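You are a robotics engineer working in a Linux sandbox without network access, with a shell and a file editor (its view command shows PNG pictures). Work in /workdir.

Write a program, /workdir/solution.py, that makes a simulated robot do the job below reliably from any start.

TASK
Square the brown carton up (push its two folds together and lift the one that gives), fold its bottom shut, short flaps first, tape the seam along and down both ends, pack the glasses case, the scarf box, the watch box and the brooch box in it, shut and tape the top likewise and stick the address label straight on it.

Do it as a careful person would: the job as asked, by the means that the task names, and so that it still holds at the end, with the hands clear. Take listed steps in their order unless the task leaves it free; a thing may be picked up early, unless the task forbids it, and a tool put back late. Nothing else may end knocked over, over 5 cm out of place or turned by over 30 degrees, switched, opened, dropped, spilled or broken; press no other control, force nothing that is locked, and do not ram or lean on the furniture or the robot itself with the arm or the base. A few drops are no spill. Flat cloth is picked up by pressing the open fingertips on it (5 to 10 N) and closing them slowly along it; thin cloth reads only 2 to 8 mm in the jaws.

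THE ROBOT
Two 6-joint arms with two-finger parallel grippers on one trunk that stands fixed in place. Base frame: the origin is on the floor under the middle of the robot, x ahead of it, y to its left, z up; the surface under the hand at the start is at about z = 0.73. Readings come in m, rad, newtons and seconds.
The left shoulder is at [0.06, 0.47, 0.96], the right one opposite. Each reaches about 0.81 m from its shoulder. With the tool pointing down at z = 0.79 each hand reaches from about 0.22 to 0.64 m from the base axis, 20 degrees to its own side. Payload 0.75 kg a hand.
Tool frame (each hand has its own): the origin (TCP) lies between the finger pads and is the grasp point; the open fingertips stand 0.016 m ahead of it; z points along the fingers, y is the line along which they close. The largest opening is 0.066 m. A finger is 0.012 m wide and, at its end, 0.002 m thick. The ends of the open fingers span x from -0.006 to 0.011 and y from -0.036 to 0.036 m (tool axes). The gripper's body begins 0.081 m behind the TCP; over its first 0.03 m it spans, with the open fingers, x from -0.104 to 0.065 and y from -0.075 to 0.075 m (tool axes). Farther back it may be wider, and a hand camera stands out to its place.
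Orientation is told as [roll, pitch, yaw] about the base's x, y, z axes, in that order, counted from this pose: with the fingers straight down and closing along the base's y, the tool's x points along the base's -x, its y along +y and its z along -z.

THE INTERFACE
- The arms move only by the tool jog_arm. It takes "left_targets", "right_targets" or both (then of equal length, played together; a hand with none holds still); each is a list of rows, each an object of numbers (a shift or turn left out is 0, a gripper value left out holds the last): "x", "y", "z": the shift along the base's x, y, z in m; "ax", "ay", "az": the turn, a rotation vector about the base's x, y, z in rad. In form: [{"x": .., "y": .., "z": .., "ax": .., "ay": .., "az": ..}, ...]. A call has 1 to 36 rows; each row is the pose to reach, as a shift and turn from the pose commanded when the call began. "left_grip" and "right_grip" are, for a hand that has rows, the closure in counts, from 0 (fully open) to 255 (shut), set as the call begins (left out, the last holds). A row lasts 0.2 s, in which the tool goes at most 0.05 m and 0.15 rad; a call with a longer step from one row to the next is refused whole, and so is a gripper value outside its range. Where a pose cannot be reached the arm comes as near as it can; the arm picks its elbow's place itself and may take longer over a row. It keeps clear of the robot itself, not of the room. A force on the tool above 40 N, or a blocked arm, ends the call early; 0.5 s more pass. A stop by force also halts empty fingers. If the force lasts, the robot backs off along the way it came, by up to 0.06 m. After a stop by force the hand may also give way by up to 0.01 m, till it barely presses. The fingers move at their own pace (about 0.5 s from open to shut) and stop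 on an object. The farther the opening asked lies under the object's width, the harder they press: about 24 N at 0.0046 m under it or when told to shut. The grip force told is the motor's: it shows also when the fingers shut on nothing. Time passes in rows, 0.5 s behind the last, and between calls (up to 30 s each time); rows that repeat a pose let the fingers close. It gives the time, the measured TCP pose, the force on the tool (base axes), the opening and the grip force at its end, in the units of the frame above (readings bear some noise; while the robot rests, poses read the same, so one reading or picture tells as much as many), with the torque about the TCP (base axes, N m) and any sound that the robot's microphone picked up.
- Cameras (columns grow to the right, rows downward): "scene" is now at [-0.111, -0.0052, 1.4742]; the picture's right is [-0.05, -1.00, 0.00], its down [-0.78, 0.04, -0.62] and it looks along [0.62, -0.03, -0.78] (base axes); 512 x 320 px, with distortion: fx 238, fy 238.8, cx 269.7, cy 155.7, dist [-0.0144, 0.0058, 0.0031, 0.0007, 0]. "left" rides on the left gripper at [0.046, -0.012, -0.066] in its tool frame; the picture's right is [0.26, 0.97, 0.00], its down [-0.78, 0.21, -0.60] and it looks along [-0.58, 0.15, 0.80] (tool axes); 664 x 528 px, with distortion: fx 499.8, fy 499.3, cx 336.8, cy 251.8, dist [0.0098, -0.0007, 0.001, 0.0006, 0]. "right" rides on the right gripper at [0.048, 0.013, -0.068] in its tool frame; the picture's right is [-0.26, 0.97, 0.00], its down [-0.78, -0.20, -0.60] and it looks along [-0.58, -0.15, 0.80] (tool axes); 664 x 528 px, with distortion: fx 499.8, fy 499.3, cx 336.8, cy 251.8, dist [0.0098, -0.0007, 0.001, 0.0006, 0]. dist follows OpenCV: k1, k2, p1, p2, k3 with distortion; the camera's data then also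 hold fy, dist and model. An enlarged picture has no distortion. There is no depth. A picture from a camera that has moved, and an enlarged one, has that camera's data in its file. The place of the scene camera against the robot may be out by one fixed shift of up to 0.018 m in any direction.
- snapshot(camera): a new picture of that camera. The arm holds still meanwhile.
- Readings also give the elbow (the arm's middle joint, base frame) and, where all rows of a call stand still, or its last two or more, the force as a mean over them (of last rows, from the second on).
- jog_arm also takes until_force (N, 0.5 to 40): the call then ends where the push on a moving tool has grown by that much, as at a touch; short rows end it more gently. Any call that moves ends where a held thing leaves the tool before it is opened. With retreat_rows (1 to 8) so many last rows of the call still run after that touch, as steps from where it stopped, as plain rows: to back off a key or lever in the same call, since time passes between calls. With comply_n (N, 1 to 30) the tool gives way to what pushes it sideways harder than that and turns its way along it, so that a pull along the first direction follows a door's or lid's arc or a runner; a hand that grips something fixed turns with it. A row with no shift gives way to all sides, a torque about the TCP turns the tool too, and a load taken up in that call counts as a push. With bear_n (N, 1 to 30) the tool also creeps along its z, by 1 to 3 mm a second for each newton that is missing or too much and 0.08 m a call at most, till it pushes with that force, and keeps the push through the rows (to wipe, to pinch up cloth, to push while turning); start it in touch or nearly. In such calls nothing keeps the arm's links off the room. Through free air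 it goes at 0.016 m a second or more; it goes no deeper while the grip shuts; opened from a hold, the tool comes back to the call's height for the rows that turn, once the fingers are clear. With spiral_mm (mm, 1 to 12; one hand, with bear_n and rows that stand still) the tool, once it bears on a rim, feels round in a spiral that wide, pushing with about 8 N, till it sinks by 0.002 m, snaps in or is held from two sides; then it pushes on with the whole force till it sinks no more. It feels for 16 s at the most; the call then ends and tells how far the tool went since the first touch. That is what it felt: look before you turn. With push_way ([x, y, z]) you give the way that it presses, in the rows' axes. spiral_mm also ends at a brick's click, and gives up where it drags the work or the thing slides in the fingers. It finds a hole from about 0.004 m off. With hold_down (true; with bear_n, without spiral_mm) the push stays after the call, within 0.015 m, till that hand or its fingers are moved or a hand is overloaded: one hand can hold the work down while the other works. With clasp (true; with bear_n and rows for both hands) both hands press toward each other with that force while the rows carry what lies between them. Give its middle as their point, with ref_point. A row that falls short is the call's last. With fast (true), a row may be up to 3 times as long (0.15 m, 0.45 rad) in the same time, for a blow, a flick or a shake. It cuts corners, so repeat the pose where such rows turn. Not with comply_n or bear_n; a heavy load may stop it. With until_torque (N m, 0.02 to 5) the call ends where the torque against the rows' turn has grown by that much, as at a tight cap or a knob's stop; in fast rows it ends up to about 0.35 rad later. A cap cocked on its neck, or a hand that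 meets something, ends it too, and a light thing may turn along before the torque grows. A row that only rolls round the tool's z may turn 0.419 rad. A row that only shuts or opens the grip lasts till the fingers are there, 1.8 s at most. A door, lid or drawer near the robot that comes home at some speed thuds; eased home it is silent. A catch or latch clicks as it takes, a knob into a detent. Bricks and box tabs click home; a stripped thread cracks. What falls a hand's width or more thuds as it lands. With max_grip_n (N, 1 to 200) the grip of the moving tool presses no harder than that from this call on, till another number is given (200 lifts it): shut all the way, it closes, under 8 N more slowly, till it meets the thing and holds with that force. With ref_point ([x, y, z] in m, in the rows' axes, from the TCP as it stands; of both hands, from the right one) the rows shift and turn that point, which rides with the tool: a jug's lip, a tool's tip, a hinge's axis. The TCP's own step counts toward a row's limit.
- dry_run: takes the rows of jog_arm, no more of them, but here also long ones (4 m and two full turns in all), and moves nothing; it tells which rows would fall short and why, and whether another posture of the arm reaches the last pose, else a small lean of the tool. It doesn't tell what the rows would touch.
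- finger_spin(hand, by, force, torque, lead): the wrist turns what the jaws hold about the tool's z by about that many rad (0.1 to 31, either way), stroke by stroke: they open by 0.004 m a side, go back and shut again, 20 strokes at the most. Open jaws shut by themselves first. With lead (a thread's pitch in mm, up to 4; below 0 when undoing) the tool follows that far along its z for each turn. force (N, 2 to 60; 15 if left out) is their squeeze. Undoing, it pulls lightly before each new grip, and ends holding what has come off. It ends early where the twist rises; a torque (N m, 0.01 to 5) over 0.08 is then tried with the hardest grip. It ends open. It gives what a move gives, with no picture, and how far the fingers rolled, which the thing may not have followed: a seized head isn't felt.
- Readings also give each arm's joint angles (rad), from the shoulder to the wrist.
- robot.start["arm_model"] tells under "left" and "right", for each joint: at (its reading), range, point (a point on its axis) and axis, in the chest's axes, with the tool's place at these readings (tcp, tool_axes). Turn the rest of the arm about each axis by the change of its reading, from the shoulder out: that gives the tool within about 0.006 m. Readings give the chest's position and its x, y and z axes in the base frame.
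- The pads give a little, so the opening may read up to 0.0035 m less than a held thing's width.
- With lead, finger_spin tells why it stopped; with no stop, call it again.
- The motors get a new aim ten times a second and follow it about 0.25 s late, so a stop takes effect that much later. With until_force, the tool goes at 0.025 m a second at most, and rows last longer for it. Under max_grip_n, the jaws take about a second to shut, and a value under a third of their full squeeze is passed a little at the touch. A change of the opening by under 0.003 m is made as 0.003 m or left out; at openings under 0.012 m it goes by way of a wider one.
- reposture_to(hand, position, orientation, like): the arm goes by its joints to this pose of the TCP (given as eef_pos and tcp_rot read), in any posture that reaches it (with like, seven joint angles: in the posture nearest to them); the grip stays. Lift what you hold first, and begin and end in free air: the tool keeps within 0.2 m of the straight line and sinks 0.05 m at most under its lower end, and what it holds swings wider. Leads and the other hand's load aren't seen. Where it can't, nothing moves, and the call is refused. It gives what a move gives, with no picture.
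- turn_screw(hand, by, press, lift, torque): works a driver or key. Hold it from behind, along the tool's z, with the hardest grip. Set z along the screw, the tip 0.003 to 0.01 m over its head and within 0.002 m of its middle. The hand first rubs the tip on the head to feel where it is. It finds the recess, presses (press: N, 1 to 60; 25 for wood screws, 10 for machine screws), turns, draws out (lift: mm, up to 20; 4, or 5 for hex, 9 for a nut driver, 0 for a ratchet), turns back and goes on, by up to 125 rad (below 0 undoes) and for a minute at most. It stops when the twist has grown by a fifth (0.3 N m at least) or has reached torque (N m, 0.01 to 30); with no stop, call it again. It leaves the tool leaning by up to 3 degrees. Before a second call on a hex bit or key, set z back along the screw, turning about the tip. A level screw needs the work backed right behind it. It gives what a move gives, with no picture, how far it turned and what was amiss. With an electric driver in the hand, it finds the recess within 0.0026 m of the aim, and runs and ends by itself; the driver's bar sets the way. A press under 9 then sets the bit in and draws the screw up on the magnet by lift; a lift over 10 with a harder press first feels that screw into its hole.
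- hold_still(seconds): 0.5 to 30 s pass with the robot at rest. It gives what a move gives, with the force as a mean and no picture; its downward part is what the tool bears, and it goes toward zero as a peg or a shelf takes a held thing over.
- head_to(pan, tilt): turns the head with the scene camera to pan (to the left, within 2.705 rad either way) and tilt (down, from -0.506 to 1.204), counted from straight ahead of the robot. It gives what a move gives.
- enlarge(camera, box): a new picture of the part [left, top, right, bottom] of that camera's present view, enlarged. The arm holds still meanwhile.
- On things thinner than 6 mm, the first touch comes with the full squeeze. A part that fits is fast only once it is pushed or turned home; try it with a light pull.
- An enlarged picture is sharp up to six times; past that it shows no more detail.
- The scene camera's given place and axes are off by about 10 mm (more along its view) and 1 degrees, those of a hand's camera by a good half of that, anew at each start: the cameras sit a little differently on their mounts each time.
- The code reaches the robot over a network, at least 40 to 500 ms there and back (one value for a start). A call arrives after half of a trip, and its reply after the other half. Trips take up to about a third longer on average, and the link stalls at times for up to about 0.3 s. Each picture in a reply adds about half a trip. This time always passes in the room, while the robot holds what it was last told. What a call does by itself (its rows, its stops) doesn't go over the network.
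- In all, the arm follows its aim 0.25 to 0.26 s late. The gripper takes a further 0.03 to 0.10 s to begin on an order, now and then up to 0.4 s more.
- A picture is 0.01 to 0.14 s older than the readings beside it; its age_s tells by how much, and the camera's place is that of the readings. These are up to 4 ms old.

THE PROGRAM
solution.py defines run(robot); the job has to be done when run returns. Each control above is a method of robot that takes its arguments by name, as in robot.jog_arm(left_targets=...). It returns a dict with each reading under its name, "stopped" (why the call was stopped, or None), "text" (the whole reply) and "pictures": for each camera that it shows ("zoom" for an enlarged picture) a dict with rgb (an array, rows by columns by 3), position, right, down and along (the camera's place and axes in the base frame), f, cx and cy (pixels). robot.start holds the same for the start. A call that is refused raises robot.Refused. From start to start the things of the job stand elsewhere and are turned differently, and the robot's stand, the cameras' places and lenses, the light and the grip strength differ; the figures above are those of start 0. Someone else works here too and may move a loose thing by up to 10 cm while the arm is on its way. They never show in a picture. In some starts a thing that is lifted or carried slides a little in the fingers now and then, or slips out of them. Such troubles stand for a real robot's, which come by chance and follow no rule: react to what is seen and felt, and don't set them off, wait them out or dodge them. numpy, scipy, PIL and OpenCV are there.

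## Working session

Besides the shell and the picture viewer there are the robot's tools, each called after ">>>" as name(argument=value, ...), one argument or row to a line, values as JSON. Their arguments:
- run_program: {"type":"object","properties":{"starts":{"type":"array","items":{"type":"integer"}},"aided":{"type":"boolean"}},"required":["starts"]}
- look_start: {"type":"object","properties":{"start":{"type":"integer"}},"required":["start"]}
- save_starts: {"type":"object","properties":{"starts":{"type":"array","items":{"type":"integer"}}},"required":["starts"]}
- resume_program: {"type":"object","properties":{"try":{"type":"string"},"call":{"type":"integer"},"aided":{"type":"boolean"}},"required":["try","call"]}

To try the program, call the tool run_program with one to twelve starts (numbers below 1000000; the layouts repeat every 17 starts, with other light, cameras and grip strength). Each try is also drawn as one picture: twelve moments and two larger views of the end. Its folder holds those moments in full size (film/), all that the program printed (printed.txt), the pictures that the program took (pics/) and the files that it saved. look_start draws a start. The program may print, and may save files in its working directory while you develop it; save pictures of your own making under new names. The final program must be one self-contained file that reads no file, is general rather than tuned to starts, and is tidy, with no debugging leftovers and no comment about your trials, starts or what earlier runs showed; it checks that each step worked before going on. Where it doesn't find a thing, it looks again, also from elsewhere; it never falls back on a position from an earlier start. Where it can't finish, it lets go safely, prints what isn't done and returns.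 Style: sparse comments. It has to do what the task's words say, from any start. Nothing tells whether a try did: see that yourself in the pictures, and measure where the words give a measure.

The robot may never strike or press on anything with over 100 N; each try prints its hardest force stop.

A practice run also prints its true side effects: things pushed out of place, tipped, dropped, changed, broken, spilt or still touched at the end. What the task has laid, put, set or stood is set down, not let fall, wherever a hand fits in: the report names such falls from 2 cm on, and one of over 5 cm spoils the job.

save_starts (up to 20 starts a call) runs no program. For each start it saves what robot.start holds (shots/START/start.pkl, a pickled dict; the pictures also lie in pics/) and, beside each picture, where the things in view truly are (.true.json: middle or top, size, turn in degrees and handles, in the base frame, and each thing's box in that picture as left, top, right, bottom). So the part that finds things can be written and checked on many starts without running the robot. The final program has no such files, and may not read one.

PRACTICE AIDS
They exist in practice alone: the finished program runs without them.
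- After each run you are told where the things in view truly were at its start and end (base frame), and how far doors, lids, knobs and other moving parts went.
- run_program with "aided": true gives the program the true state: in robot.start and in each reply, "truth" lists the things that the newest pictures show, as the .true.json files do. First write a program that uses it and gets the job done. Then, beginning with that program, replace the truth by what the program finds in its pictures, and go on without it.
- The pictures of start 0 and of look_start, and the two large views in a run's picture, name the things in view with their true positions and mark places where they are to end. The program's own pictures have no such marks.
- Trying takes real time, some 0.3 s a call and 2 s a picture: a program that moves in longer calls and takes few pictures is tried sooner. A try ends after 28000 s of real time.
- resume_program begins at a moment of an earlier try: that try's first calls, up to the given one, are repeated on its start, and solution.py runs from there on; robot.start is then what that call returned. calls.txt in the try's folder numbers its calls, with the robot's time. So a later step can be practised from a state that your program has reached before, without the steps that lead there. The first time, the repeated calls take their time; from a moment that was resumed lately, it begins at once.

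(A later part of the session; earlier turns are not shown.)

```bash
cd /workdir && cat src/10_geometry.py src/20_rig.py
```

```text
"""Squares, folds, tapes, packs and labels a carton with two arms."""
import cv2
import numpy as np
from scipy.optimize import least_squares, minimize
from scipy.spatial.transform import Rotation

HANDS = ("left", "right")
SIDE = {"left": 1, "right": -1}
TABLE = 0.73
X, Y, Z = np.eye(3)
DOWN = np.diag([-1.0, 1.0, -1.0])
rad = np.radians


class Failed(Exception):
    """A step did not work and trying again has not helped."""


def vec(*a):
    return np.array(a[0] if len(a) == 1 else a, float)


def norm(v):
    return float(np.linalg.norm(v))


def unit(v):
    return vec(v) / norm(v)


def wrap(a, period=2 * np.pi):
    return (a + period / 2) % period - period / 2


def heading(a):
    return vec(np.cos(a), np.sin(a), 0)


def bearing(v):
    return float(np.arctan2(v[1], v[0]))


def turn(v):
    return Rotation.from_rotvec(v).as_matrix()


def rotvec(R):
    return Rotation.from_matrix(R).as_rotvec()


def spin(axis, a):
    """Rotation matrices about base axis 0, 1 or 2."""
    a = np.asarray(a, float)
    R = np.zeros(a.shape + (3, 3))
    i, j = (axis + 1) % 3, (axis + 2) % 3
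    R[..., axis, axis] = 1
    R[..., i, i] = R[..., j, j] = np.cos(a)
    R[..., j, i] = np.sin(a)
    R[..., i, j] = -np.sin(a)
    return R


def rx(a):
    return spin(0, a)


def ry(a):
    return spin(1, a)


def rz(a):
    return spin(2, a)


def facing(z, x):
    """Tool axes with the fingers along z and the tool's x as near x as can be."""
    z = unit(z)
    x = unit(x - z * (x @ z))
    return np.c_[x, np.cross(z, x), z]


def tip_at(point, R):
    return point - 0.016 * R[:, 2], R


def between(a, b, t):
    return a[0] + (b[0] - a[0]) * t, turn(rotvec(b[1] @ a[1].T) * t) @ a[1]


# Arm kinematics

LOWER = vec(-3.054, -1.815, 0.035, -3.054, 0.15, -3.054)
UPPER = vec(3.054, 1.2217, 3.106, 3.054, 2.199, 3.054)
STIFFNESS = vec(62, 220, 200, 20, 40, 15)
SAG = vec(0, 0.035, 0.03, 0.07, 0.035, 0)
FRICTION = vec(2.4, 0, 4.4, 3.3, 4.3, 3) / 1000
LOAD_FRICTION = vec(0, 0.027, 0.0086, 0, 0, 0)
UPPER_ARM = vec(0.0595, 0, 0.3)


def shoulder(hand):
    return vec(0.06, 0.47 * SIDE[hand], 0.96)


def chain(hand, q):
    """TCP, tool axes, elbow and wrist for one or many sets of joint angles."""
    q, s = np.asarray(q), -SIDE[hand]
    R = rz(s * q[..., 0]) @ ry(q[..., 1])
    elbow = shoulder(hand) + R @ UPPER_ARM
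    R = R @ ry(q[..., 2])
    wrist = elbow + 0.3 * R[..., 2]
    R = R @ rz(s * q[..., 3]) @ ry(q[..., 4]) @ rz(s * q[..., 5])
    return wrist + 0.2 * R[..., 2], R, elbow, wrist


def forward(hand, q):
    return chain(hand, q)[:2]


def inverse(hand, p, R):
    """Joint angles for a pose; the arm is stretched toward one that is too far."""
    w = p - 0.2 * R[:, 2] - shoulder(hand)
    link, kink = norm(UPPER_ARM), np.arctan2(UPPER_ARM[0], UPPER_ARM[2])
    bend = np.arccos(np.clip((w @ w - link ** 2 - 0.09) / (0.6 * link), -1, 1))
    lean = np.arctan2(norm(w[:2]), w[2]) - np.arctan2(0.3 * np.sin(bend), link + 0.3 * np.cos(bend))
    M = (rz(bearing(w)) @ ry(lean + bend)).T @ R
    s = -SIDE[hand]
    return vec(s * bearing(w), lean - kink, bend + kink, s * np.arctan2(M[1, 2], M[0, 2]),
               np.arccos(np.clip(M[2, 2], -1, 1)), s * np.arctan2(M[2, 1], -M[2, 0]))


def slack(hand, pose):
    """How far, in rad, the nearest joint is from its end or the arm from being stretched."""
    q = inverse(hand, *pose)
    return min((q - LOWER).min(), (UPPER - q).min(), (q[2] - 0.33) / 2)


def levers(hand, q, local):
    """How a point on the tool moves with each joint."""
    p, R = forward(hand, q + np.eye(7, 6) * 1e-5)
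    points = p + R @ local
    return (points[:6] - points[6]) / 1e-5


def pressing(hand, pose, force, point):
    """The pose to command so that the soft arm, held at this pose, exerts this force at a point."""
    q = inverse(hand, *pose)
    return forward(hand, q + levers(hand, q, pose[1].T @ (point - pose[0])) @ force / STIFFNESS)


# Clearance: the arm is a set of balls, the room a set of upright boxes

HAND_BALLS = vec([(0, s * y, z, r) for s in (-1, 1) for y, z, r in
                  ((0.028, 0.006, 0.012), (0.034, -0.02, 0.018), (0.04, -0.05, 0.026), (0.05, -0.1, 0.03))]
                 + [(0, 0, -0.1, 0.035), (-0.05, 0, -0.1, 0.03), (-0.08, 0, -0.1, 0.028),
                    (0.046, 0, -0.072, 0.024), (0, 0, -0.15, 0.042), (0, 0, -0.2, 0.042)])


def balls(hand, q, load=()):
    p, R, elbow, wrist = chain(hand, np.atleast_2d(q))
    local = np.vstack([HAND_BALLS, *load])
    t = np.linspace(0, 0.85, 6)[:, None]
    centres = np.concatenate([p[:, None] + np.einsum("nij,kj->nki", R, local[:, :3]),
                              elbow[:, None] + t * (wrist - elbow)[:, None]], 1)
    return centres, np.r_[local[:, 3], np.full(len(t), 0.04)]


def block(centre, yaw, half_x, half_y, top):
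    return vec(centre[0], centre[1], yaw, half_x, half_y, top)


def gap_to_blocks(centres, radii, blocks):
    b = vec(blocks)
    d = centres[..., None, :2] - b[:, :2]
    c, s = np.cos(b[:, 2]), np.sin(b[:, 2])
    out = np.stack([abs(d[..., 0] * c + d[..., 1] * s) - b[:, 3], abs(d[..., 1] * c - d[..., 0] * s) - b[:, 4],
                    centres[..., None, 2] - b[:, 5]])
    gap = np.linalg.norm(np.maximum(out, 0), axis=0) + np.minimum(out.max(0), 0)
    return (gap.min(-1) - radii).min(-1)


def gap_between(a, b):
    d = np.linalg.norm(a[0][:, :, None] - b[0][:, None], axis=-1) - a[1][:, None] - b[1]
    return d.min((1, 2))


def joint_line(points, step):
    out = [points[0][None]]
        n = int(abs(b - a).max() / step) + 1
        out.append(a + (b - a) * np.arange(1, n + 1)[:, None] / n)
    return np.vstack(out)


# Cameras

class View:
    """A picture with the place and axes (right, down, along) of its camera."""

    def __init__(self, picture):
        self.rgb = np.ascontiguousarray(picture["rgb"], np.uint8)
        self.place = vec(picture["position"])
        u, _, v = np.linalg.svd(np.c_[picture["right"], picture["down"], picture["along"]])
        self.axes = u @ v
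        self.focal = vec(picture["f"], picture.get("fy", picture["f"]))
        self.middle = vec(picture["cx"], picture["cy"])
        self.dist = vec(picture.get("dist", np.zeros(5)))

    def pixel(self, points):
        d = (np.asarray(points, float) - self.place) @ self.axes
        x, y = np.moveaxis(np.clip(d[..., :2] / np.maximum(d[..., 2:], 1e-3), -2, 2), -1, 0)
        k1, k2, p1, p2, k3 = self.dist
        r = x * x + y * y
        g = 1 + k1 * r + k2 * r ** 2 + k3 * r ** 3
        bent = [x * g + 2 * p1 * x * y + p2 * (r + 2 * x * x), y * g + 2 * p2 * x * y + p1 * (r + 2 * y * y)]
        return np.stack(bent, -1) * self.focal + self.middle

    def sees(self, points, margin=2):
        uv = self.pixel(points)
        return ((uv > margin) & (uv < vec(self.rgb.shape[1::-1]) - 1 - margin)).all(-1)

    def sample(self, grid, image=None):
        uv = self.pixel(grid).astype(np.float32)
        return cv2.remap(self.rgb if image is None else image, uv[..., 0], uv[..., 1], cv2.INTER_LINEAR)


def plane(origin, down, right, rows, cols):
    return origin + np.arange(rows)[:, None, None] * down + np.arange(cols)[:, None] * right


# Motion

ROOM = {"table": block((0, 0), 0, 3, 3, TABLE), "platform": block((-0.83, 0), 0, 1, 1, 0.85),
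        "mast": block((-1, 0), 0, 1, 0.25, 2), "back": block((1.66, 0), 0, 1, 3, 0.98),
        "left base": block((0.06, 0.47), 0, 0.06, 0.06, 0.98), "right base": block((0.06, -0.47), 0, 0.06, 0.06, 0.98)}
PARK = {"left": (vec(0.32, 0.5, 1.02), DOWN), "right": (vec(0.3, -0.64, 1.02), DOWN)}


class Rig:
    """Moves the arms in true coordinates and takes pictures with corrected cameras."""

    def __init__(self, robot):
        self.robot, self.now = robot, robot.start
        self.offset = {h: np.zeros(6) for h in HANDS}
        self.askew = {c: np.zeros(6) for c in HANDS + ("scene",)}
        self.sent = {h: self.reading(h) for h in HANDS}
        self.aim = dict(self.sent)
        self.trim = {h: np.zeros(6) for h in HANDS}
        self.drift = {h: np.zeros(6) for h in HANDS}
        self.weight = {h: (0.0, np.zeros(3)) for h in HANDS}
        self.unsure = set(HANDS)
        self.load = {h: () for h in HANDS}
        self.blocks = dict(ROOM, clutter=block((0, 0), 0, 3, 3, 0.82))
        self.mount, self.overview = {}, None
        for h in HANDS:
            view, (p, R) = View(robot.start["pictures"][h]), self.reading(h)
            self.mount[h] = R.T @ (view.place - p), R.T @ view.axes

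    def reading(self, hand):
        return vec(self.now[hand + "_eef_pos"]), Rotation.from_euler("xyz", self.now[hand + "_tcp_rot"]).as_matrix() @ DOWN

    def joints(self, hand):
        return np.delete(vec(self.now[hand + "_joint angles"]), 2) + self.offset[hand]

    def pose(self, hand):
        return forward(hand, self.joints(hand))

    def width(self, hand):
        return self.now[hand + "_gripper_width"]

    def allowance(self, hand, q):
        """What the joints must be told beyond their aim, for their offsets, sag and friction."""
        lift = levers(hand, q, vec(-0.02, 0, -0.1))[:, 2]
        newtons, point = self.weight[hand]
        return (SAG * lift + newtons * levers(hand, q, point)[:, 2] / STIFFNESS + self.trim[hand] - self.offset[hand]
                + (FRICTION + LOAD_FRICTION * abs(lift)) * self.drift[hand])

    def adopt(self, hand):
        """Takes the read pose as the commanded one."""
        self.sent[hand], self.aim[hand] = self.reading(hand), self.pose(hand)
        self.trim[hand], self.drift[hand] = np.zeros(6), np.zeros(6)

    def follow(self, ways, speed=0.03, swing=0.12, rest=0, grips=None, **options):
        """Leads the hands through equally long lists of poses. Tells why they stopped early, if they did."""
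        def split(starts, ends, length, angle):
            n = 1 + int(max(max(norm(b[0] - a[0]) / length, norm(rotvec(b[1] @ a[1].T)) / angle) for a, b in zip(starts, ends)))
            return [[between(a, b, (i + 1) / n) for a, b in zip(starts, ends)] for i in range(n)]

        def told(hand, pose):
            q = inverse(hand, *pose)
            self.drift[hand] = np.clip(self.drift[hand] + (q - inverse(hand, *self.aim[hand])) / 0.003, -1, 1)
            self.aim[hand] = pose
            return forward(hand, q + self.allowance(hand, q))

        steps = [[self.sent[h] for h in ways]]
        for poses in zip(*ways.values()):
            for step in split([self.aim[h] for h in ways], poses, speed, swing):
                steps += split(steps[-1], [told(h, pose) for h, pose in zip(ways, step)], 0.0495, 0.149)
        rows = dict(zip(ways, map(list, zip(*steps))))
        rows = {h: r[1:] + r[-1:] * rest for h, r in rows.items()}
        for h, opening in (grips or {}).items():
            options[h + "_grip"] = int(round(255 * (1 - np.clip(opening / 0.066, 0, 1))))
        while any(rows.values()):
            n = min(next((i for i, (_, R) in enumerate(r) if i == 36 or norm(rotvec(R @ self.sent[h][1].T)) > 2.8), len(r))
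                    for h, r in rows.items())
            for h, r in rows.items():
                p0, R0 = self.sent[h]
                options[h + "_targets"] = [dict(zip(("x", "y", "z", "ax", "ay", "az"), np.r_[p - p0, rotvec(R @ R0.T)].tolist()))
                                           for p, R in r[:n]]
            self.now = self.robot.jog_arm(**options)
            why = self.now["stopped"] or ("out of reach" if "out of reach" in self.now["text"] else None)
            if why:
                for h in ways:
                    self.adopt(h)
                    self.unsure.add(h)
                return why
            for h, r in rows.items():
                self.sent[h], rows[h] = r[n - 1], r[n:]
        return None

    def line(self, hand, *poses, grip=None, **options):
        return self.follow({hand: poses}, grips=None if grip is None else {hand: grip}, **options)

    def shift(self, hand, by, **options):
        return self.line(hand, (self.aim[hand][0] + by, self.aim[hand][1]), **options)

    def grip(self, hand, opening, rest=3, **options):
        self.line(hand, self.aim[hand], grip=opening, rest=rest, **options)
        return self.width(hand)

    def settle(self, *hands, within=0.002):
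        """Takes out what is left between the aimed and the reached pose."""
        for _ in range(3):
            off = [h for h in hands if norm(self.aim[h][0] - self.pose(h)[0]) > within
                   or norm(rotvec(self.aim[h][1] @ self.pose(h)[1].T)) > 12 * within]
            if not off:
                return
            for h in off:
                miss = inverse(h, *self.aim[h]) - self.joints(h)
                self.trim[h] = np.clip(self.trim[h] + miss, -0.05, 0.05)
                self.drift[h] = np.clip(self.drift[h] + miss / 0.003, -1, 1)
            self.follow({h: [self.aim[h]] for h in off}, rest=1)

    def resync(self, hand):
        """After a stop the commanded pose is not known exactly, so it is set anew."""
        told = self.reading(hand)
        try:
            self.now = self.robot.reposture_to(hand=hand, position=told[0].tolist(), orientation=list(self.now[hand + "_tcp_rot"]),
                                               like=list(self.now[hand + "_joint angles"]))
        except self.robot.Refused:
            return
        self.adopt(hand)
        self.sent[hand] = told
        self.unsure.discard(hand)

    def route(self, hand, goal, beside):
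        other = HANDS[1 - HANDS.index(hand)]
        still = balls(other, beside, self.load[other])
        start = inverse(hand, *self.aim[hand])

        def gaps(q):
            moving = balls(hand, q, self.load[hand])
            return np.minimum(gap_to_blocks(*moving, list(self.blocks.values())), gap_between(moving, still))

        ends, rng = gaps(vec(start, goal)) - 0.004, np.random.default_rng(0)
        up = vec(0, -0.25, 0, 0, 0, 0)
        tries = [[start + up * a, goal + up * b] for a, b in ((0, 0), (0, 1), (1, 0), (1, 1), (2, 1), (1, 2), (2, 2))]
        for spread in np.linspace(0.1, 0.9, 500):
            tries.append([start + (goal - start) * t + up + rng.normal(0, spread, 6) for t in (0.25, 0.75)])
        for vias in tries:
            q = joint_line([start, *[v if norm(v - e) == 0 else np.clip(v, LOWER + 0.12, UPPER - 0.12)
                                     for v, e in zip(vias, (start, goal))], goal], 0.035)
            need = np.minimum(np.minimum(ends[0] + 0.08 * abs(q - start).max(1), ends[1] + 0.08 * abs(q - goal).max(1)), 0.02)
            if q[:, 2].min() > min(0.33, start[2], goal[2]) - 0.01 and (gaps(q) > need).all():
                return q
        raise Failed(f"no free way for the {hand} arm")

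    def travel(self, goals, pace=1.0, grips=None, **options):
        """Brings hands to poses through free air, by their joints."""
        for h in self.unsure & set(goals):
            self.resync(h)
        at, routes = {h: inverse(h, *self.aim[h]) for h in HANDS}, {}
        for h, pose in goals.items():
            at[h] = inverse(h, *pose)
            routes[h] = self.route(h, at[h], at[HANDS[1 - HANDS.index(h)]])
            self.trim[h] = np.zeros(6)
        n, timed = 1, {}
        for h, q in routes.items():
            p, R = forward(h, q)
            cost = np.max([np.linalg.norm(np.diff(p, axis=0), axis=1) / 0.04, abs(np.diff(q, axis=0)).max(1) / 0.17,
                           Rotation.from_matrix(R[1:] @ R[:-1].transpose(0, 2, 1)).magnitude() / 0.13], 0)
            timed[h] = np.r_[0, np.cumsum(cost + 1e-9)] / pace
            n = max(n, int(timed[h][-1]) + 1)
        rows = {h: np.c_[tuple(np.interp(np.linspace(0, t[-1], n + 1)[1:], t, c) for c in routes[h].T)] for h, t in timed.items()}
        together = len(rows) == 1 or gap_between(*[balls(h, rows[h], self.load[h]) for h in HANDS]).min() > 0.02
        for group in [list(rows)] if together else [[h] for h in rows]:
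            why = self.follow({h: list(zip(*forward(h, rows[h]))) for h in group}, speed=0.05, swing=0.15, rest=1,
                              grips={h: g for h, g in (grips or {}).items() if h in group}, **options)
            if why:
                return why
        return None

    def go(self, hand, pose, grip=None, **options):
        return self.travel({hand: pose}, grips=None if grip is None else {hand: grip}, **options)

    def park(self, *hands):
        self.travel({h: PARK[h] for h in hands})

    def camera(self, name, given, offset=None, askew=None):
        """Where a camera truly is. Given is its told place and axes or, on a hand, the arm's read joints."""
        e = self.askew[name] if askew is None else askew
        if name == "scene":
            return given[0] + e[:3], turn(e[3:]) @ given[1]
        p, R = forward(name, given + (self.offset[name] if offset is None else offset))
        return p + R @ (self.mount[name][0] + e[:3]), R @ turn(e[3:]) @ self.mount[name][1]

    def corrected(self, name, picture):
        view = View(picture)
        view.name, view.given = name, (view.place, view.axes)
        if name != "scene":
            R = view.axes @ self.mount[name][1].T
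            view.given = inverse(name, view.place - R @ self.mount[name][0], R)
        view.place, view.axes = self.camera(name, view.given)
        return view

    def look(self, name):
        return self.corrected(name, self.robot.snapshot(camera=name)["pictures"][name])

    def zoom(self, point, times):
        """An enlarged picture of the scene camera round a point."""
        if self.overview is None:
            self.overview = self.look("scene")
        size = vec(self.overview.rgb.shape[1::-1])
        half = size / times / 2
        uv = np.clip(self.overview.pixel(point), half, size - 1 - half)
        reply = self.robot.enlarge(camera="scene", box=[int(v) for v in np.r_[uv - half, uv + half]])
        return self.corrected("scene", reply["pictures"]["zoom"])

    def peer(self, hand, target, places):
        """A picture of a point from the first of these camera places that the hand can take."""
        for place in places:
            poses = [(place - R @ self.mount[hand][0], R) for R in (facing(target - place, heading(a) + 0.01 * Z) @ self.mount[hand][1].T
                                                                    for a in np.linspace(0, 2 * np.pi, 24, endpoint=False))]
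            poses.sort(key=lambda pose: abs(inverse(hand, *pose)[5]) * 0.05 - min(slack(hand, pose), 0.25))
            for pose in poses[:12]:
                if slack(hand, pose) > 0.05 and gap_to_blocks(*balls(hand, inverse(hand, *pose)), list(self.blocks.values()))[0] > 0.02:
                    self.go(hand, pose)
                    return self.look(hand)
        return None
```

```bash
cd /workdir && cat src/30_calibration.py src/50_carton.py src/60_tape.py
```

```text
# Calibration: joint offsets and camera mounts from what all three cameras see of the table

SURVEY = {"left": vec((0.11, -0.28, 2.42, 1.01, 1.16, -0.3), (1.33, 0.92, 0.89, -1.2, 1.72, -1.37),
                      (1.33, -0.1, 2.16, -1.02, 1.24, -0.49), (1.03, 0.3, 1.93, -1.6, 0.4, -0.43),
                      (0.45, 0.44, 1.44, 0.97, 0.75, 2.37), (1.12, 0.69, 0.96, 0.1, 1.03, 1.13)),
          "right": vec((0.27, 0.72, 1.27, 1.14, 1.66, 0.23), (0.22, -0.51, 2.61, 1.64, 0.7, 0.59),
                       (-0.1, 0.04, 1.79, 0.41, 1.62, -0.64), (0.82, 0.27, 1.62, -0.2, 0.86, -1.31),
                       (1.17, 0.93, 0.92, -1.23, 1.67, -1.93), (1.38, 0.33, 1.81, -1.51, 0.72, -2.12))}


def survey(rig):
    rig.now = rig.robot.head_to(pan=-0.15, tilt=0.87)
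    rig.park(*HANDS)
    views = [rig.zoom(vec(0.48, y, TABLE), 3.3) for y in (0.12, -0.33)]
    for hand in HANDS:
        for q in SURVEY[hand]:
            rig.go(hand, forward(hand, q), grip=0.066)
            views.append(rig.look(hand))
        rig.park(hand)
    return views


def landmarks(view):
    """Spots of a picture, found in its view from above: their rays in camera axes, places and descriptors."""
    grid = plane(vec(0.8, 0.45, 0.745), -X * 0.001, -Y * 0.001, 600, 1100)
    grey = view.sample(grid, cv2.cvtColor(view.rgb, cv2.COLOR_RGB2GRAY))
    usable = view.sees(grid, 6) & (np.linalg.norm(grid - view.place, axis=-1) < view.focal[0] * 0.0016)
    grey = np.clip(grey * (150 / max(np.median(grey[usable]), 20)), 0, 255).astype(np.uint8)
    usable = cv2.erode(usable.astype(np.uint8), np.ones((11, 11), np.uint8))
    sift = cv2.SIFT_create(900, contrastThreshold=0.008)
    spots = {k.pt: k for k in sift.detect(grey, usable) if k.size < 22}
    for k in spots.values():
        k.angle = 0
    spots, looks = sift.compute(grey, list(spots.values()))
    if not spots:
        return np.zeros((0, 3)), np.zeros((0, 3)), np.zeros((0, 128))
    uv = vec([k.pt for k in spots]) - 0.25
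    places = grid[0, 0] - 0.001 * (uv[:, 1:] * X + uv[:, :1] * Y)
    rays = (places - view.place) @ view.axes
    return rays / np.linalg.norm(rays, axis=1)[:, None], places, np.sqrt(looks / looks.sum(1)[:, None])


def match_views(views):
    """Pairs of rays that may show the same spot, as view numbers and rays."""
    found = [landmarks(v) for v in views]
    pairs = []
    for i, (rays_a, places_a, looks_a) in enumerate(found):
        for j, (rays_b, places_b, looks_b) in enumerate(found[:i]):
            if min(len(rays_a), len(rays_b)) < 3 or views[i].name == views[j].name == "scene":
                continue
            d = np.sqrt(np.maximum(2 - 2 * looks_a @ looks_b.T, 0))
            d[np.linalg.norm(places_a[:, None, :2] - places_b[:, :2], axis=-1) > 0.09] = 0.7
            best, two = d.argmin(1), np.partition(d, 1, axis=1)
            for a in np.flatnonzero((two[:, 0] < 0.75 * two[:, 1]) & (two[:, 0] < 0.42) & (d.argmin(0)[best] == np.arange(len(best)))):
                pairs.append(((i, a), (j, best[a])))
    return found, pairs


def calibrate(rig, views):
    """Fits the offsets. Gives the number of spots that agree."""
    found, pairs = match_views(views)
    spread = np.r_[[0.015, 0.012, 0.012, 0.04, 0.03, 0.06] * 2, ([0.005] * 3 + [0.01] * 3) * 2, [0.015] * 3, [0.02] * 3]

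    def unpack(x):
        x = (x * spread).reshape(5, 6)
        return dict(zip(HANDS, x[:2])), dict(zip(HANDS + ("scene",), x[2:]))

    def misses(x, track, view, ray):
        offset, askew = unpack(x)
        cameras = [rig.camera(v.name, v.given, offset.get(v.name), askew[v.name]) for v in views]
        origin = vec([c[0] for c in cameras])[view]
        way = np.einsum("nij,nj->ni", vec([c[1] for c in cameras])[view], ray)
        across = np.eye(3) - way[:, :, None] * way[:, None]
        lhs, rhs = np.tile(np.diag([0, 0, 1e-4]), (track.max() + 1, 1, 1)), np.tile(1e-4 * 0.75 * Z, (track.max() + 1, 1))
        np.add.at(lhs, track, across)
        np.add.at(rhs, track, np.einsum("nij,nj->ni", across, origin))
        points = np.linalg.solve(lhs, rhs[..., None])[track, :, 0]
        return np.einsum("nij,nj->ni", across, points - origin), points[:, 2]

    def listed(tracks):
        rows = [(t, i, found[i][0][a]) for t, spots in enumerate(tracks) for i, a in spots]
        return [np.array(column) for column in zip(*rows)]

    def agreeing(tracks, x, limit, band):
        data = listed(tracks)
        miss, height = misses(x, *data)
        bad = set(data[0][(np.linalg.norm(miss, axis=1) > limit) | (abs(height - 0.775) > band)])
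        return [t for k, t in enumerate(tracks) if k not in bad]

    def fit(tracks, x, scale):
        data = listed(tracks)

        def residuals(x):
            miss = misses(x, *data)[0] / scale
            size = (miss ** 2).sum(1, keepdims=True) + 1e-12
            return np.r_[(miss * np.sqrt(np.log1p(size) / size)).ravel() * 0.5, x]
        return least_squares(residuals, x, diff_step=None, max_nfev=12).x

    x = np.zeros(len(spread))
    for limit, band, scale in ((0.02, 0.12, 0.004), (0.006, 0.08, 0.0015), (0.002, 0.07, 0.0007)):
        kept = agreeing(pairs, x, limit, band) if pairs else []
        if len(kept) < 60:
            return 0
        x = fit(kept, x, scale)
    group = {}
    for a, b in agreeing(pairs, x, 0.001, 0.065):
        joined = group.get(a, {a}) | group.get(b, {b})
        group.update(dict.fromkeys(joined, joined))
    tracks = agreeing([sorted(t) for t in {frozenset(t) for t in group.values()}], x, 0.003, 0.065)
    rig.offset, rig.askew = unpack(fit(tracks, x, 0.0006))
    for h in HANDS:
        rig.aim[h] = rig.pose(h)
    for view in views + [rig.overview]:
        view.place, view.axes = rig.camera(view.name, view.given)
    return len(tracks)


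# Handling the carton

LONG, SHORT, WALL, FLAP, BOARD = 0.24, 0.17, 0.101, 0.085, 0.0035
FULL = 0.066
HOLD = -0.05


class Box:
    """The squared carton standing with an end up: middle, bearing of its long side and height of its rim."""

    def __init__(self, middle, yaw, rim):
        self.middle, self.yaw, self.rim = vec(middle[0], middle[1], 0), yaw, rim
        self.along, self.across = heading(yaw), heading(yaw + np.pi / 2)

    def at(self, along, across, up=0.0):
        return self.middle + self.along * along + self.across * across + Z * (self.rim + up)

    def near_yaw(self, yaw):
        return Box(self.middle, yaw + wrap(self.yaw - yaw, np.pi), self.rim)

    def block(self, up=FLAP + 0.005, splay=0.0):
        return block(self.middle, self.yaw, LONG / 2 + 0.005, SHORT / 2 + 0.005 + splay, self.rim + up)


def roomiest(hand, ways, enough=0.3):
    """Of several ways for a hand, the one that keeps its joints farthest from their ends."""
    def worth(way):
        q = vec([inverse(hand, *pose) for pose in way])
        jump = abs(np.diff(q, axis=0)).max() if len(q) > 1 else 0
        return min(min(slack(hand, pose) for pose in way), enough) - (jump > 2) - 0.02 * abs(q[:, 5]).max() * (enough > 0.2)
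    return max(ways, key=worth)


def square_up(rig, middle, left):
    """Pushes the folds of the flat carton together and bends it past square, so that it springs back to square."""
    middle = vec(middle[0], middle[1], TABLE)
    fold, hinge = middle + left * LONG / 2, middle - left * LONG / 2 + Z * BOARD

    def pusher(angle, lean, push=0.0, press=0.0, clear=0.0, above=0.0):
        a = rad(angle)
        corner = hinge + SHORT * (Z * np.sin(a) - left * np.cos(a)) + Z * (BOARD + above) - left * clear
        R = facing(-Z * np.cos(rad(lean)) - left * np.sin(rad(lean)), left)
        return pressing("right", (corner - R @ vec(0.0095, 0, 0.005), R), unit(fold - corner) * push - Z * press, corner)

    def stopper(push=0.0, press=0.0, clear=0.0, above=0.0, tilt=28):
        point = fold + left * (0.002 + clear) + Z * (0.001 + above)
        R = facing(-left * np.sin(rad(tilt)) - Z * np.cos(rad(tilt)), np.cross(Z, left))
        return pressing("left", tip_at(point, R), -left * push - Z * press, point)

    rig.blocks["clutter"][5] = 0.80
    rig.travel({"left": stopper(clear=0.014, above=0.1), "right": pusher(2, -7, clear=0.014, above=0.1)},
               grips={"left": 0, "right": 0.035})
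    rig.follow({"left": [stopper(clear=0.014, above=0.02)], "right": [pusher(2, -7, clear=0.014, above=0.02)]})
    rig.settle(*HANDS)
    rig.follow({"left": [stopper(clear=0.014), stopper(0, 7), stopper(10, 7)],
                "right": [pusher(2, -7, clear=0.014), pusher(2, -7), pusher(2, -7, 11)]}, speed=0.008, rest=1)
    steps = ((7, -7, 11), (12, -7, 10), (20, -7, 8), (30, -3, 6))
    rig.follow({"left": [stopper(s[2], 7) for s in steps], "right": [pusher(*s) for s in steps]}, speed=0.008)
    rig.note(f"raised")
    if now(rig, "left wall") < 10: raise Failed("flat")
    rig.follow({"left": [stopper(3, 6), stopper(2, 3), stopper(1, 0, -0.002, 0.012, 34), stopper(1, 0, 0.001, 0.022, 40)],
                "right": [pusher(45, 6, 5), pusher(60, 14, 5), pusher(75, 22, 5), pusher(88, 28, 4.5)]}, speed=0.012)
    rig.line("right", pusher(90, 29, 2, 4))
    rig.line("left", stopper(0, 0, 0.03, 0.04, 40), stopper(0, 0, 0.1, 0.14, 40), stopper(0, 0, 0.2, 0.2))
    rig.line("right", *[pusher(a, 25 + (a - 72) / 4, 2, 4) for a in (100, 110, 120, 128, 135)], speed=0.015, rest=2)
    rig.note("overbent")
    rig.robot.hold_still(seconds=15)
    rig.line("right", *[pusher(a, 25 + (a - 72) / 4, above=0.016 * min(1, (135 - a) / 25)) for a in (125, 110, 95, 85)],
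             pusher(82, 20, above=0.07), speed=0.02)


def clasp(rig, middle, axis, half, offset, target, target_axis, angle, lift):
    """Takes the carton between the fingertips by two opposite walls, turns it about their axis and sets it down."""
    def hands(centre, n, gap, roll, tilt, push=0.0):
        out = {}
        for hand in HANDS:
            M = turn(n * roll)
            point = centre + SIDE[hand] * n * (half + gap) + M @ offset
            R = facing(-SIDE[hand] * n, M @ (-Z * np.sign(np.cos(angle / 2) - 0.1)))
            R = turn(R[:, 1] * np.sign(R[2, 0]) * -tilt * abs(R[2, 0])) @ R
            out[hand] = pressing(hand, tip_at(point, R), -SIDE[hand] * n * push, point)
        return out

    def lead(steps, **options):
        return rig.follow({h: [s[h] for s in steps] for h in HANDS}, **options)

    tilt, push = rad(15), 4.5
    rig.travel(hands(middle + Z * 0.05, axis, 0.04, 0, tilt), grips=dict.fromkeys(HANDS, 0.045))
    lead([hands(middle, axis, 0.015, 0, tilt)], speed=0.02)
    rig.settle(*HANDS)
    lead([hands(middle, axis, 0, 0, tilt, push)], speed=0.008, rest=1)
    rig.note("clasped")
    top = vec(target[0], target[1], lift)
    steps = [hands(middle + Z * 0.03, axis, 0, 0, tilt, push)]
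    for t in np.linspace(0, 1, 1 + int(abs(angle) / rad(10)))[1:]:
        s = min(1, 0.3 + 2 * t)
        steps.append(hands(middle + (top - middle) * s, unit(axis + (target_axis - axis) * s), 0, angle * t, tilt, push))
    lead(steps, speed=0.02, swing=0.1, rest=1)
    rig.note("turned")
    lead([hands(target, target_axis, 0, angle, tilt, push)], speed=0.012, rest=1)
    rig.note("down")
    lead([hands(target, target_axis, 0.012, angle, tilt)], speed=0.01)
    lead([hands(target + Z * 0.02, target_axis, 0.06, angle, tilt)])


def flap_way(hand, hinge, inward, arc, tilt=rad(40)):
    """Poses that lead the upper fingertip of the open, tilted hand round a hinge: (angle from upright, radius, force)."""
    ways = []
    for sign in (1, -1):
        R = facing(inward * np.sin(tilt) - Z * np.cos(tilt), sign * np.cross(Z, inward))
        finger = R @ vec(0.003, 0.034 * np.sign(R[2, 1]), 0.016)
        way = []
        for angle, radius, force in arc:
            out, onward = Z * np.cos(rad(angle)) + inward * np.sin(rad(angle)), inward * np.cos(rad(angle)) - Z * np.sin(rad(angle))
            point = hinge + out * radius - onward * BOARD
            way.append(pressing(hand, (point - finger, R), onward * force, point))
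        ways.append(way)
    return roomiest(hand, ways)


def fold_short_flaps(rig, box, seconds=12):
    """Both short flaps at once, well past flat, so that they stay down."""
    box = box.near_yaw(np.pi / 2)
    arc = [(-35, 0.06, 0), (-15, 0.05, 0)] + [(a, 0.045, 2) for a in range(0, 135, 15)] + [(140, 0.045, 5)]
    ways = {h: flap_way(h, box.at(SIDE[h] * LONG / 2, 0, -0.004), -SIDE[h] * box.along, arc) for h in HANDS}
    rig.travel({h: w[0] for h, w in ways.items()}, grips=dict.fromkeys(HANDS, FULL))
    rig.follow({h: w[1:2] for h, w in ways.items()})
    rig.settle(*HANDS)
    rig.follow({h: w[2:8] for h, w in ways.items()}, speed=0.01)
    rig.follow({h: w[8:] for h, w in ways.items()}, speed=0.01, rest=2)
    rig.note("bent")
    rig.robot.hold_still(seconds=seconds)
    rig.follow({h: [(w[-1][0] + Z * 0.05, w[-1][1]), (w[0][0] + Z * 0.03, w[0][1])] for h, w in ways.items()}, speed=0.02)


def swing_round(rig, box, target):
    """Pinches the long flap nearer to the right arm and slides the carton to the target."""
    angle = wrap(target.yaw - box.yaw, np.pi) if abs(wrap(target.yaw - box.yaw)) > rad(120) else wrap(target.yaw - box.yaw)
    half = Box((box.middle + target.middle) / 2, box.yaw + angle / 2, box.rim)
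    side = np.sign(half.across @ (shoulder("right") - half.middle))
    ways = []
    for sign in (1, -1):
        stages = [Box(box.middle + (target.middle - box.middle) * t, box.yaw + angle * t, box.rim) for t in np.linspace(0, 1, 10)]
        ways.append([(b.at(0, side * (SHORT + BOARD) / 2, FLAP - 0.02), facing(-Z, sign * b.along)) for b in stages])
    way = roomiest("right", ways)
    rig.go("right", (way[0][0] + Z * 0.06, way[0][1]), grip=0.05)
    rig.line("right", way[0], speed=0.02)
    rig.settle("right")
    rig.grip("right", 0)
    rig.note("pinched")
    rig.line("right", *[(p + Z * 0.004, R) for p, R in way], speed=0.015, swing=0.08)
    rig.settle("right")
    rig.note("swung")
    rig.grip("right", 0.04)
    rig.shift("right", Z * 0.06)


def on_seam(box, along, across=0.0, up=0.0, force=0 * Z):
    """The open left hand with its fingertips astride the seam."""
    way = unit(box.along - box.across)
    R = facing(way * np.sin(rad(42)) - Z * np.cos(rad(42)), -way)
    point = box.at(along, across, BOARD + 0.004 + up)
    return pressing("left", tip_at(point, R), force, point)


def fold_long_flaps(rig, box, along=-0.015):
    """Each hand folds a flap; the left one ends up holding both."""
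    R = facing(box.across * np.sin(rad(35)) - Z * np.cos(rad(35)), box.across)

    def right(inward, up, push=1.5, press=0.0):
        point = box.at(along, inward - SHORT / 2 - 0.008, up + 0.003)
        return pressing("right", tip_at(point, R), box.across * push - Z * press, point)

    def left(inward, up, push=2.0, press=0.0):
        return on_seam(box, along, SHORT / 2 + 0.031 - inward, up - BOARD, -box.across * push - Z * press)

    start = [(0, 0.06), (0.02, 0.06), (0.04, 0.056), (0.055, 0.046)]
    rig.travel({"left": left(-0.03, 0.06, 0), "right": right(-0.03, 0.06, 0)}, grips=dict.fromkeys(HANDS, FULL))
    rig.settle(*HANDS)
    rig.follow({"left": [left(*s) for s in start], "right": [right(*s) for s in start]}, speed=0.012)
    rig.note("half")
    rig.follow({"left": [left(0.06, 0.03, 1, 1), left(0.062, 0.018, 0, 2), left(0.064, 0.016, 0, 2)],
                "right": [right(0.056, 0.028, 1, 2), right(0.048, 0.012, 0, 3), right(0.044, BOARD, 0, 5)]}, speed=0.012)
    rig.note("folded")
    box = find_box(rig, box)
    rig.line("left", on_seam(box, HOLD + 0.02, 0.02, 0.008, -box.across), on_seam(box, HOLD, 0, 0.006, -box.across), speed=0.01, rest=1)
    rig.note("over")
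    rig.line("left", on_seam(box, HOLD, force=-Z * 9), speed=0.01, rest=1)
    rig.note("astride")
    rig.line("right", (rig.aim["right"][0] + Z * 0.04, R), right(-0.03, 0.08, 0))
    rig.note("held")
    return box


# Taping. The gun's axes: u from handle to roller, v toward the roll, w along the roller; its origin is in the roller.

ROLLER = 0.0125
GUN_GRIP = vec(-0.193, 0.034, -0.009)
GUN_DROOP = rad(45)
GUN_BALLS = vec((0, 0, 0, 0.03), (-0.05, 0.02, 0, 0.03), (-0.108, 0.06, 0, 0.06), (-0.2, 0.034, 0, 0.022), (-0.28, 0.034, 0, 0.022))


def hold_gun(rig, origin, axes):
    rig.gun = origin, axes
    rig.load["right"] = [np.c_[origin + GUN_BALLS[:, :3] @ axes.T, GUN_BALLS[:, 3]]]
    rig.weight["right"] = 3.0, origin + axes @ vec(-0.12, 0.05, 0)


def gun_grasp(origin, yaw):
    """The hand on the lying gun's handle, and lifted off it."""
    point = origin + rz(yaw) @ GUN_GRIP
    return roomiest("right", [[(point + Z * up, rz(yaw + rad(skew) + np.pi) @ DOWN) for up in (0, 0.15)] for skew in (0, -4, 4, -8, 8)], 0.12)


def fetch_gun(rig, origin, yaw):
    """The gun's nose sinks as it is lifted, until the handle rests against the gripper's body."""
    (p, R), above = gun_grasp(origin, yaw)
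    rig.go("right", (p + Z * 0.08, R), grip=0.055)
    rig.line("right", (p + Z * 0.015, R), speed=0.02)
    rig.settle("right")
    rig.line("right", (p, R), speed=0.01)
    rig.grip("right", 0, max_grip_n=200)
    axes = ry(-GUN_DROOP) @ DOWN @ rz(np.pi)
    hold_gun(rig, axes.T @ -GUN_GRIP, axes.T)
    rig.line("right", above, speed=0.02)


def rolling(rig, box, along, up, pitch, twist=0.0, ahead=0.0, press=0.0):
    """The roller's axis across the seam and the gun's nose down by pitch, when its load twists it in the jaws."""
    u = box.along * np.cos(rad(pitch)) - Z * np.sin(rad(pitch))
    axes, point = np.c_[u, np.cross(-box.across, u), -box.across], box.at(along, 0, up)
    grip, axes = point + axes @ GUN_GRIP, axes @ rz(-rad(twist))
    R = axes @ rig.gun[1].T
    return pressing("right", (grip - axes @ GUN_GRIP - R @ rig.gun[0], R), box.along * ahead - Z * press, point)


def beside_seam(box, along, up=0.0, force=0 * Z):
    """The open left hand with both fingertips on the left flap, out of the gun's way."""
    way = unit(box.along * 0.3 - box.across)
    R = facing(way * np.sin(rad(45)) - Z * np.cos(rad(45)), way)
    point = box.at(along, 0.062, BOARD + 0.004 + up)
    return pressing("left", tip_at(point, R), force, point)
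```

```bash
cd /workdir && cat dev/env.py dev/step.py dev/last.sh dev/mont.py; ls runs | tail -8; ls runs/043_start1; ls state | tail
```

```text
"""dev harness: loads src/*.py into this namespace and adds state saving and truth"""
import glob,os,pickle,time,sys
for _f in sorted(glob.glob('/workdir/src/*.py')): exec(compile(open(_f).read(),_f,'exec'))
np.set_printoptions(precision=3,suppress=True,linewidth=170)
deg=np.degrees
class Spy:
    def __init__(s,robot):
        s._r=robot; s.start=robot.start; s.Refused=robot.Refused; s.n=0; s.truth={}; s.fresh={}; s.last=robot.start; s.log=[]; s._take(robot.start)
    def _take(s,r):
        if 'left_eef_pos' in r: s.last=r
        for t in r.get('truth') or []: s.truth[t['name']]=t
        if r.get('truth') and r.get('pictures'): s.fresh={t['name']:t for t in r['truth']}
    def __getattr__(s,k):
        f=getattr(s._r,k)
        def g(**kw):
            s.n+=1
            try: r=f(**kw)
            except s.Refused as e: print(f'   [{s.n}] REFUSED {k}',str(e)[:200]); raise
            s._take(r)
            extra=[l for l in r['text'].split('\n') if l and not l.startswith(('time','left_','right_','chest','head','left joints','right joints','stops so far','hardest'))]
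            if extra and k not in('snapshot','enlarge','head_to'): print(f'   [{s.n}]>>',' | '.join(extra).replace('the force on the tool changed by as much as was asked; the commanded pose now lies on the row\'s line, as far along as the tool got','touch')[:200])
            return r
        return g
def _key(r): return vec(r['time'],*r['left_eef_pos'],*r['right_eef_pos'])
def mark(rig,name):
    spy=rig.robot; rig.now=spy.hold_still(seconds=0.5)
    d={k:v for k,v in rig.__dict__.items() if k!='robot'}
    pickle.dump((d,spy.n,spy.truth),open('/workdir/state/%s.pkl'%'_'.join(map(str,_key(rig.now))),'wb')); print(f'MARK {name} call {spy.n} t={rig.now["time"]}')
def begin(robot,cls=None):
    spy=Spy(robot); cls=cls or Rig
    if robot.start['time']==0: return cls(spy)
    me=_key(robot.start); c=[]
    for f in glob.glob('/workdir/state/*.pkl'):
        d=abs(vec([float(x) for x in os.path.basename(f)[:-4].split('_')])-me)
        if d[1:].max()<0.006 and d[0]<30: c.append((round(d[1:].max()*1000+d[0],1),-os.path.getmtime(f),f))
    d,spy.n,t=pickle.load(open(min(c)[2],'rb')); spy.truth={**t,**spy.truth}; print('resumed, mismatch',min(c)[0])
    rig=cls.__new__(cls); rig.__dict__.update(d); rig.robot=spy; rig.now=robot.start
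    if 'drift' not in d:
        rig.drift={h:np.zeros(6) for h in HANDS}; rig.trim={h:np.zeros(6) for h in HANDS}; rig.weight={h:(0.,np.zeros(3)) for h in HANDS}
    return rig
def say(rig,tag='',hs=HANDS):
    for h in hs:
        p,R=rig.pose(h)
        print(f"[{rig.robot.n}] {tag} {h[0]} p={p} e={((p-rig.aim[h][0])*1000).round()} er={deg(rotvec(R@rig.aim[h][1].T)).round()} F={vec(rig.now[h+'_force']).round()} w={rig.width(h)}".replace(". "," ").replace(".]","]").replace("  "," "))
def cframe(rig):
    """carton centre and axes (to left wall, to back wall, to top) from the newest truth"""
    T={k.replace('brown carton','').strip():v for k,v in rig.robot.fresh.items() if k.startswith('brown carton')}
    M={'':(0,-.0867,0),'back wall':(0,.0867,0),'left wall':(.1218,0,0),'right wall':(-.1218,0,0)}
    a=[];w=[]
    for k,v in M.items():
        if k in T: a.append(v); w.append(T[k]['centre'])
    for s,m in (('front',(0,-.0867,.051)),('back',(0,.0867,.051)),('left',(.1218,0,.047)),('right',(-.1218,0,.047))):
        for e,g in (('top',1),('bottom',-1)):
            k=f'{s} {e} flap'
            if k in T: a.append((m[0],m[1],m[2]*g)); w.append(T[k]['pivot'])
    if len(a)<3: return np.zeros(3),np.eye(3)
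    a=vec(a);w=vec(w); R=Rotation.align_vectors(w-w.mean(0),a-a.mean(0))[0].as_matrix()
    return w.mean(0)-R@a.mean(0),R
def cshow(rig,tag=''):
    c,R=cframe(rig); o=[]; F=rig.robot.fresh
    for n in ('left wall','left bottom','right bottom','front bottom','back bottom','left top','right top','front top','back top'):
        t=F.get('brown carton '+n+('' if 'wall' in n else ' flap'))
        if n=='left wall' and not t: t=F.get('brown carton right wall')
        o.append('%.0f'%t['now'] if t else '?')
    print(f'{tag}:',f'c={c} long={R[:,0].round(2)} up={R[:,2].round(2)}' if o[0]=='?' or abs(float(o[0])-90)<15 else '',f'wall {o[0]} B',*o[1:5],'T',*o[5:]); return c,R
def _note(rig,tag,times=2.2):
    rig.zoom(vec(0.42,-0.17,0.87),times); cshow(rig,tag)
    if getattr(rig,'verbose',1): say(rig,'')
Rig.note=_note
def true_box(rig):
    rig.look('scene'); c,R=cframe(rig); return Box(c,bearing(R[:,0]),c[2]+0.051)

def now(rig,n):
    t=rig.robot.fresh.get('brown carton '+n) or rig.robot.truth.get('brown carton '+n); return t['now']
def true_gun(rig):
    g=rig.robot.truth['red tape gun']; a=rad(g['yaw']); return vec(g['handles'][0])+rz(a)@vec(0.233,-0.034,0),a
FL=rz(np.pi)
def true_hold(rig):
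    g=rig.robot.fresh['red tape gun']; p,M=rig.pose('right'); M=M@FL; c=vec(g['centre']); hd=vec(g['handles'][0])
    d=unit(M.T@(c-hd)); a0=np.arctan2(0.017,0.0934)
    G=ry(np.arctan2(d[2],-d[0]))@DOWN@rz(np.arcsin(d[1])-a0)
    return FL@(M.T@(hd-p)+G@vec(0.233,-0.034,0)),FL@G
def gshow(rig,box,tag=''):
    if 'red tape gun' not in rig.robot.fresh: print('  gun unseen'); return
    o,G=true_hold(rig); p,R=rig.pose('right'); B=np.c_[box.along,box.across,Z]; r=B.T@(p+R@o-box.at(0,0)); W=B.T@R@G
    print(f'   gun {tag} roller {(r*1000).round()} pitch {deg(np.arctan2(-W[2,0],W[0,0])):.0f} w {W[:,2].round(2)} inhand {(o*1000).round()} {deg(rotvec(FL@G@DOWN)).round(1)}')

def find_box(rig,box): return true_box(rig).near_yaw(box.yaw)
from env import *
def run(robot):
    rig=begin(robot); rig.verbose=1
    box0=true_box(rig).near_yaw(0); box=Box(box0.at(0,.008),box0.yaw,box0.rim)
    E=LONG/2+BOARD+ROLLER; T=BOARD+ROLLER
    def step(tag,*ks,speed=0.008):
        why=rig.line('right',*[rolling(rig,box,*k) for k in ks],speed=speed,swing=0.06,rest=1)
        rig.zoom(box.at(ks[-1][0],0,0.02),3); gshow(rig,box0,tag); print('      F',vec(rig.now['right_force']).round(),rig.width('right'),cframe(rig)[0])
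        if why: raise Failed(why)
    step('edge',(-E+.01,T,33,3,-1,3),(-E-.012,T,30,3,0,0),(-E-.012,-.008,30,0,0,0),speed=.006)
    step('in',(-E,-.008,30,-1,4,0),speed=.005)
    step('down',(-E,-.025,30,-1,4,1))
    step('down',(-E,-.04,30,-1,4,1))
    step('down',(-E,-.055,30,-1,4,1))
    mark(rig,'down')
    step('cut',(-E,-.055,45,-2,4,1))
    step('cut',(-E,-.055,58,-2,4,1))
    step('cut',(-E,-.055,70,-2,4,1))
    step('cut',(-E-.04,-.055,70,0,0,0))
    step('cut',(-E-.08,-.03,70,0,0,0))
    step('cut',(-E-.08,.1,70,0,0,0))
#!/bin/bash
# last.sh N cols width [pattern] : montage of the last N pictures of the newest run
r=$(ls -d /workdir/runs/* | tail -1)
python3 /workdir/dev/mont.py - $2 $3 $(ls $r/pics | grep "${4:-zoom}.*png" | sort -n | tail -$1 | sed 's|^|pics/|')
import sys,glob,os
from PIL import Image,ImageDraw
# usage: mont.py run cols width pat... 
run=sorted(glob.glob('/workdir/runs/*'))[-1] if sys.argv[1]=='-' else glob.glob(f'/workdir/runs/{sys.argv[1]}*')[0]
cols=int(sys.argv[2]);w=int(sys.argv[3]);fs=[]
for p in sys.argv[4:]: fs+=sorted(f for f in glob.glob(f'{run}/{p}') if f.endswith(('png','jpg')))
ims=[Image.open(f).convert('RGB') for f in fs]
ims=[i.resize((w,int(i.height*w/i.width)),Image.LANCZOS) for i in ims]
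rows=[ims[i:i+cols] for i in range(0,len(ims),cols)]
W=Image.new('RGB',(w*min(cols,len(ims)),sum(max(i.height for i in r) for r in rows)));y=0;k=0
for r in rows:
    for j,i in enumerate(r):
        ImageDraw.Draw(i).text((3,3),os.path.basename(fs[k])[:-4],fill=(0,255,255));W.paste(i,(j*w,y));k+=1
    y+=max(i.height for i in r)
W.save('/workdir/v/a.png');print(run,len(fs),W.size)
036_start1
037_start1
038_start1
039_start1
040_start1
041_start1
042_start1
043_start1
calls.txt
film
film.png
pics
printed.txt
solution.py
326.5_0.4424_-0.0909_0.9372_0.1859_0.0087_1.0121.pkl
332.1_0.4432_-0.0891_0.937_0.1795_0.0064_0.9989.pkl
340.0_0.4285_0.0692_0.9897_0.4092_-0.2357_1.0425.pkl
366.2_0.4041_-0.1325_0.9412_0.3745_-0.2649_0.9884.pkl
368.9_0.4009_-0.136_0.946_0.3714_-0.284_1.0074.pkl
394.5_0.3998_-0.1466_0.9367_0.6105_-0.1933_1.1349.pkl
414.0_0.4005_-0.1462_0.9378_0.6038_-0.1906_1.0845.pkl
81.7_0.3197_0.4977_1.0156_0.3018_-0.6399_1.0147.pkl
88.5_0.3196_0.4979_1.0157_0.3011_-0.6394_1.0151.pkl
gunviews.p
```

```bash
cd /workdir && cat runs/043_start1/printed.txt | cut -c1-220 | tail -60; ls runs/043_start1/film; cat runs/043_start1/calls.txt | tail -30 | cut -c1-200
```

```text
resumed, mismatch 0.2
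   [146]>> heard: rip
   gun edge roller [-149.    4.  -16.] pitch 33 w [-0.01 -1.    0.  ] inhand [153.  37. 124.] [ 0.6 44.9  1.5]
      F [-0.  1. -3.] 0.0216 [ 0.415 -0.175  0.866]
   [148]>> heard: rip
   gun in roller [-139.    4.  -19.] pitch 35 w [-0.02 -1.   -0.01] inhand [152.  46. 123.] [ 1.8 45.   4.3]
      F [-4.  8. -6.] 0.0216 [ 0.415 -0.175  0.866]
   gun down roller [-139.    0.  -40.] pitch 35 w [-0.04 -1.   -0.  ] inhand [153.  47. 121.] [ 1.8 44.6  4.3]
      F [-3.  2. -1.] 0.0216 [ 0.416 -0.174  0.866]
   gun down roller [-138.   -1.  -57.] pitch 35 w [-0.04 -1.   -0.  ] inhand [153.  47. 121.] [ 1.8 44.5  4.4]
      F [-5.  3. -2.] 0.0216 [ 0.416 -0.174  0.866]
   gun down roller [-138.   -0.  -71.] pitch 35 w [-0.03 -1.    0.  ] inhand [153.  46. 122.] [ 1.6 44.6  4. ]
      F [-2.  2. -2.] 0.0216 [ 0.416 -0.174  0.866]
MARK down call 156 t=332.1
   [157]>> heard: snap
   gun cut roller [-137.    2.  -63.] pitch 48 w [-0.02 -1.   -0.  ] inhand [153.  45. 122.] [ 1.6 44.7  3.9]
      F [-4.  8. -5.] 0.0216 [ 0.416 -0.174  0.866]
   gun cut roller [-148.    5.  -56.] pitch 61 w [-0.01 -1.    0.  ] inhand [153.  47. 119.] [ 1.8 44.   4.5]
      F [-6.  7.  1.] 0.0216 [ 0.416 -0.174  0.866]
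   gun cut roller [-161.    4.  -48.] pitch 75 w [ 0. -1.  0.] inhand [155.  49. 116.] [ 2.  42.9  5. ]
      F [-7.  9.  5.] 0.0218 [ 0.416 -0.174  0.866]
   gun cut roller [-197.   -6.  -61.] pitch 77 w [-0.01 -1.    0.05] inhand [155.  48. 117.] [ 1.8 43.   4.6]
      F [-0. -5. -5.] 0.0217 [ 0.416 -0.174  0.866]
   gun cut roller [-237.   -5.  -36.] pitch 77 w [-0.01 -1.    0.05] inhand [155.  49. 116.] [ 1.9 42.8  4.8]
      F [-0. -6. -6.] 0.0217 [ 0.417 -0.174  0.866]
   gun cut roller [-238.   -5.   95.] pitch 77 w [-0.02 -1.    0.05] inhand [156.  48. 115.] [ 1.8 42.9  4.5]
      F [ 0. -6. -8.] 0.0217 [ 0.417 -0.174  0.866]
00_282s.png
01_282s.png
02_302s.png
03_302s.png
04_302s.png
05_317s.png
06_317s.png
07_335s.png
08_335s.png
09_335s.png
10_352s.png
11_352s.png
139 304.7 s jog_arm
140 305.1 s snapshot
141 313.4 s jog_arm
142 314.4 s jog_arm
143 314.8 s enlarge
144 316.3 s hold_still
145 316.9 s snapshot
146 321.0 s jog_arm
147 321.4 s enlarge
148 323.8 s jog_arm
149 324.2 s enlarge
150 326.1 s jog_arm
151 326.5 s enlarge
152 328.2 s jog_arm
153 328.5 s enlarge
154 330.2 s jog_arm
155 330.5 s enlarge
156 332.1 s hold_still
157 334.6 s jog_arm
158 334.9 s enlarge
159 337.4 s jog_arm
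160 337.8 s enlarge
161 340.2 s jog_arm
162 340.6 s enlarge
163 343.4 s jog_arm
164 343.8 s enlarge
165 346.2 s jog_arm
166 346.6 s enlarge
167 351.2 s jog_arm
168 351.6 s enlarge
```

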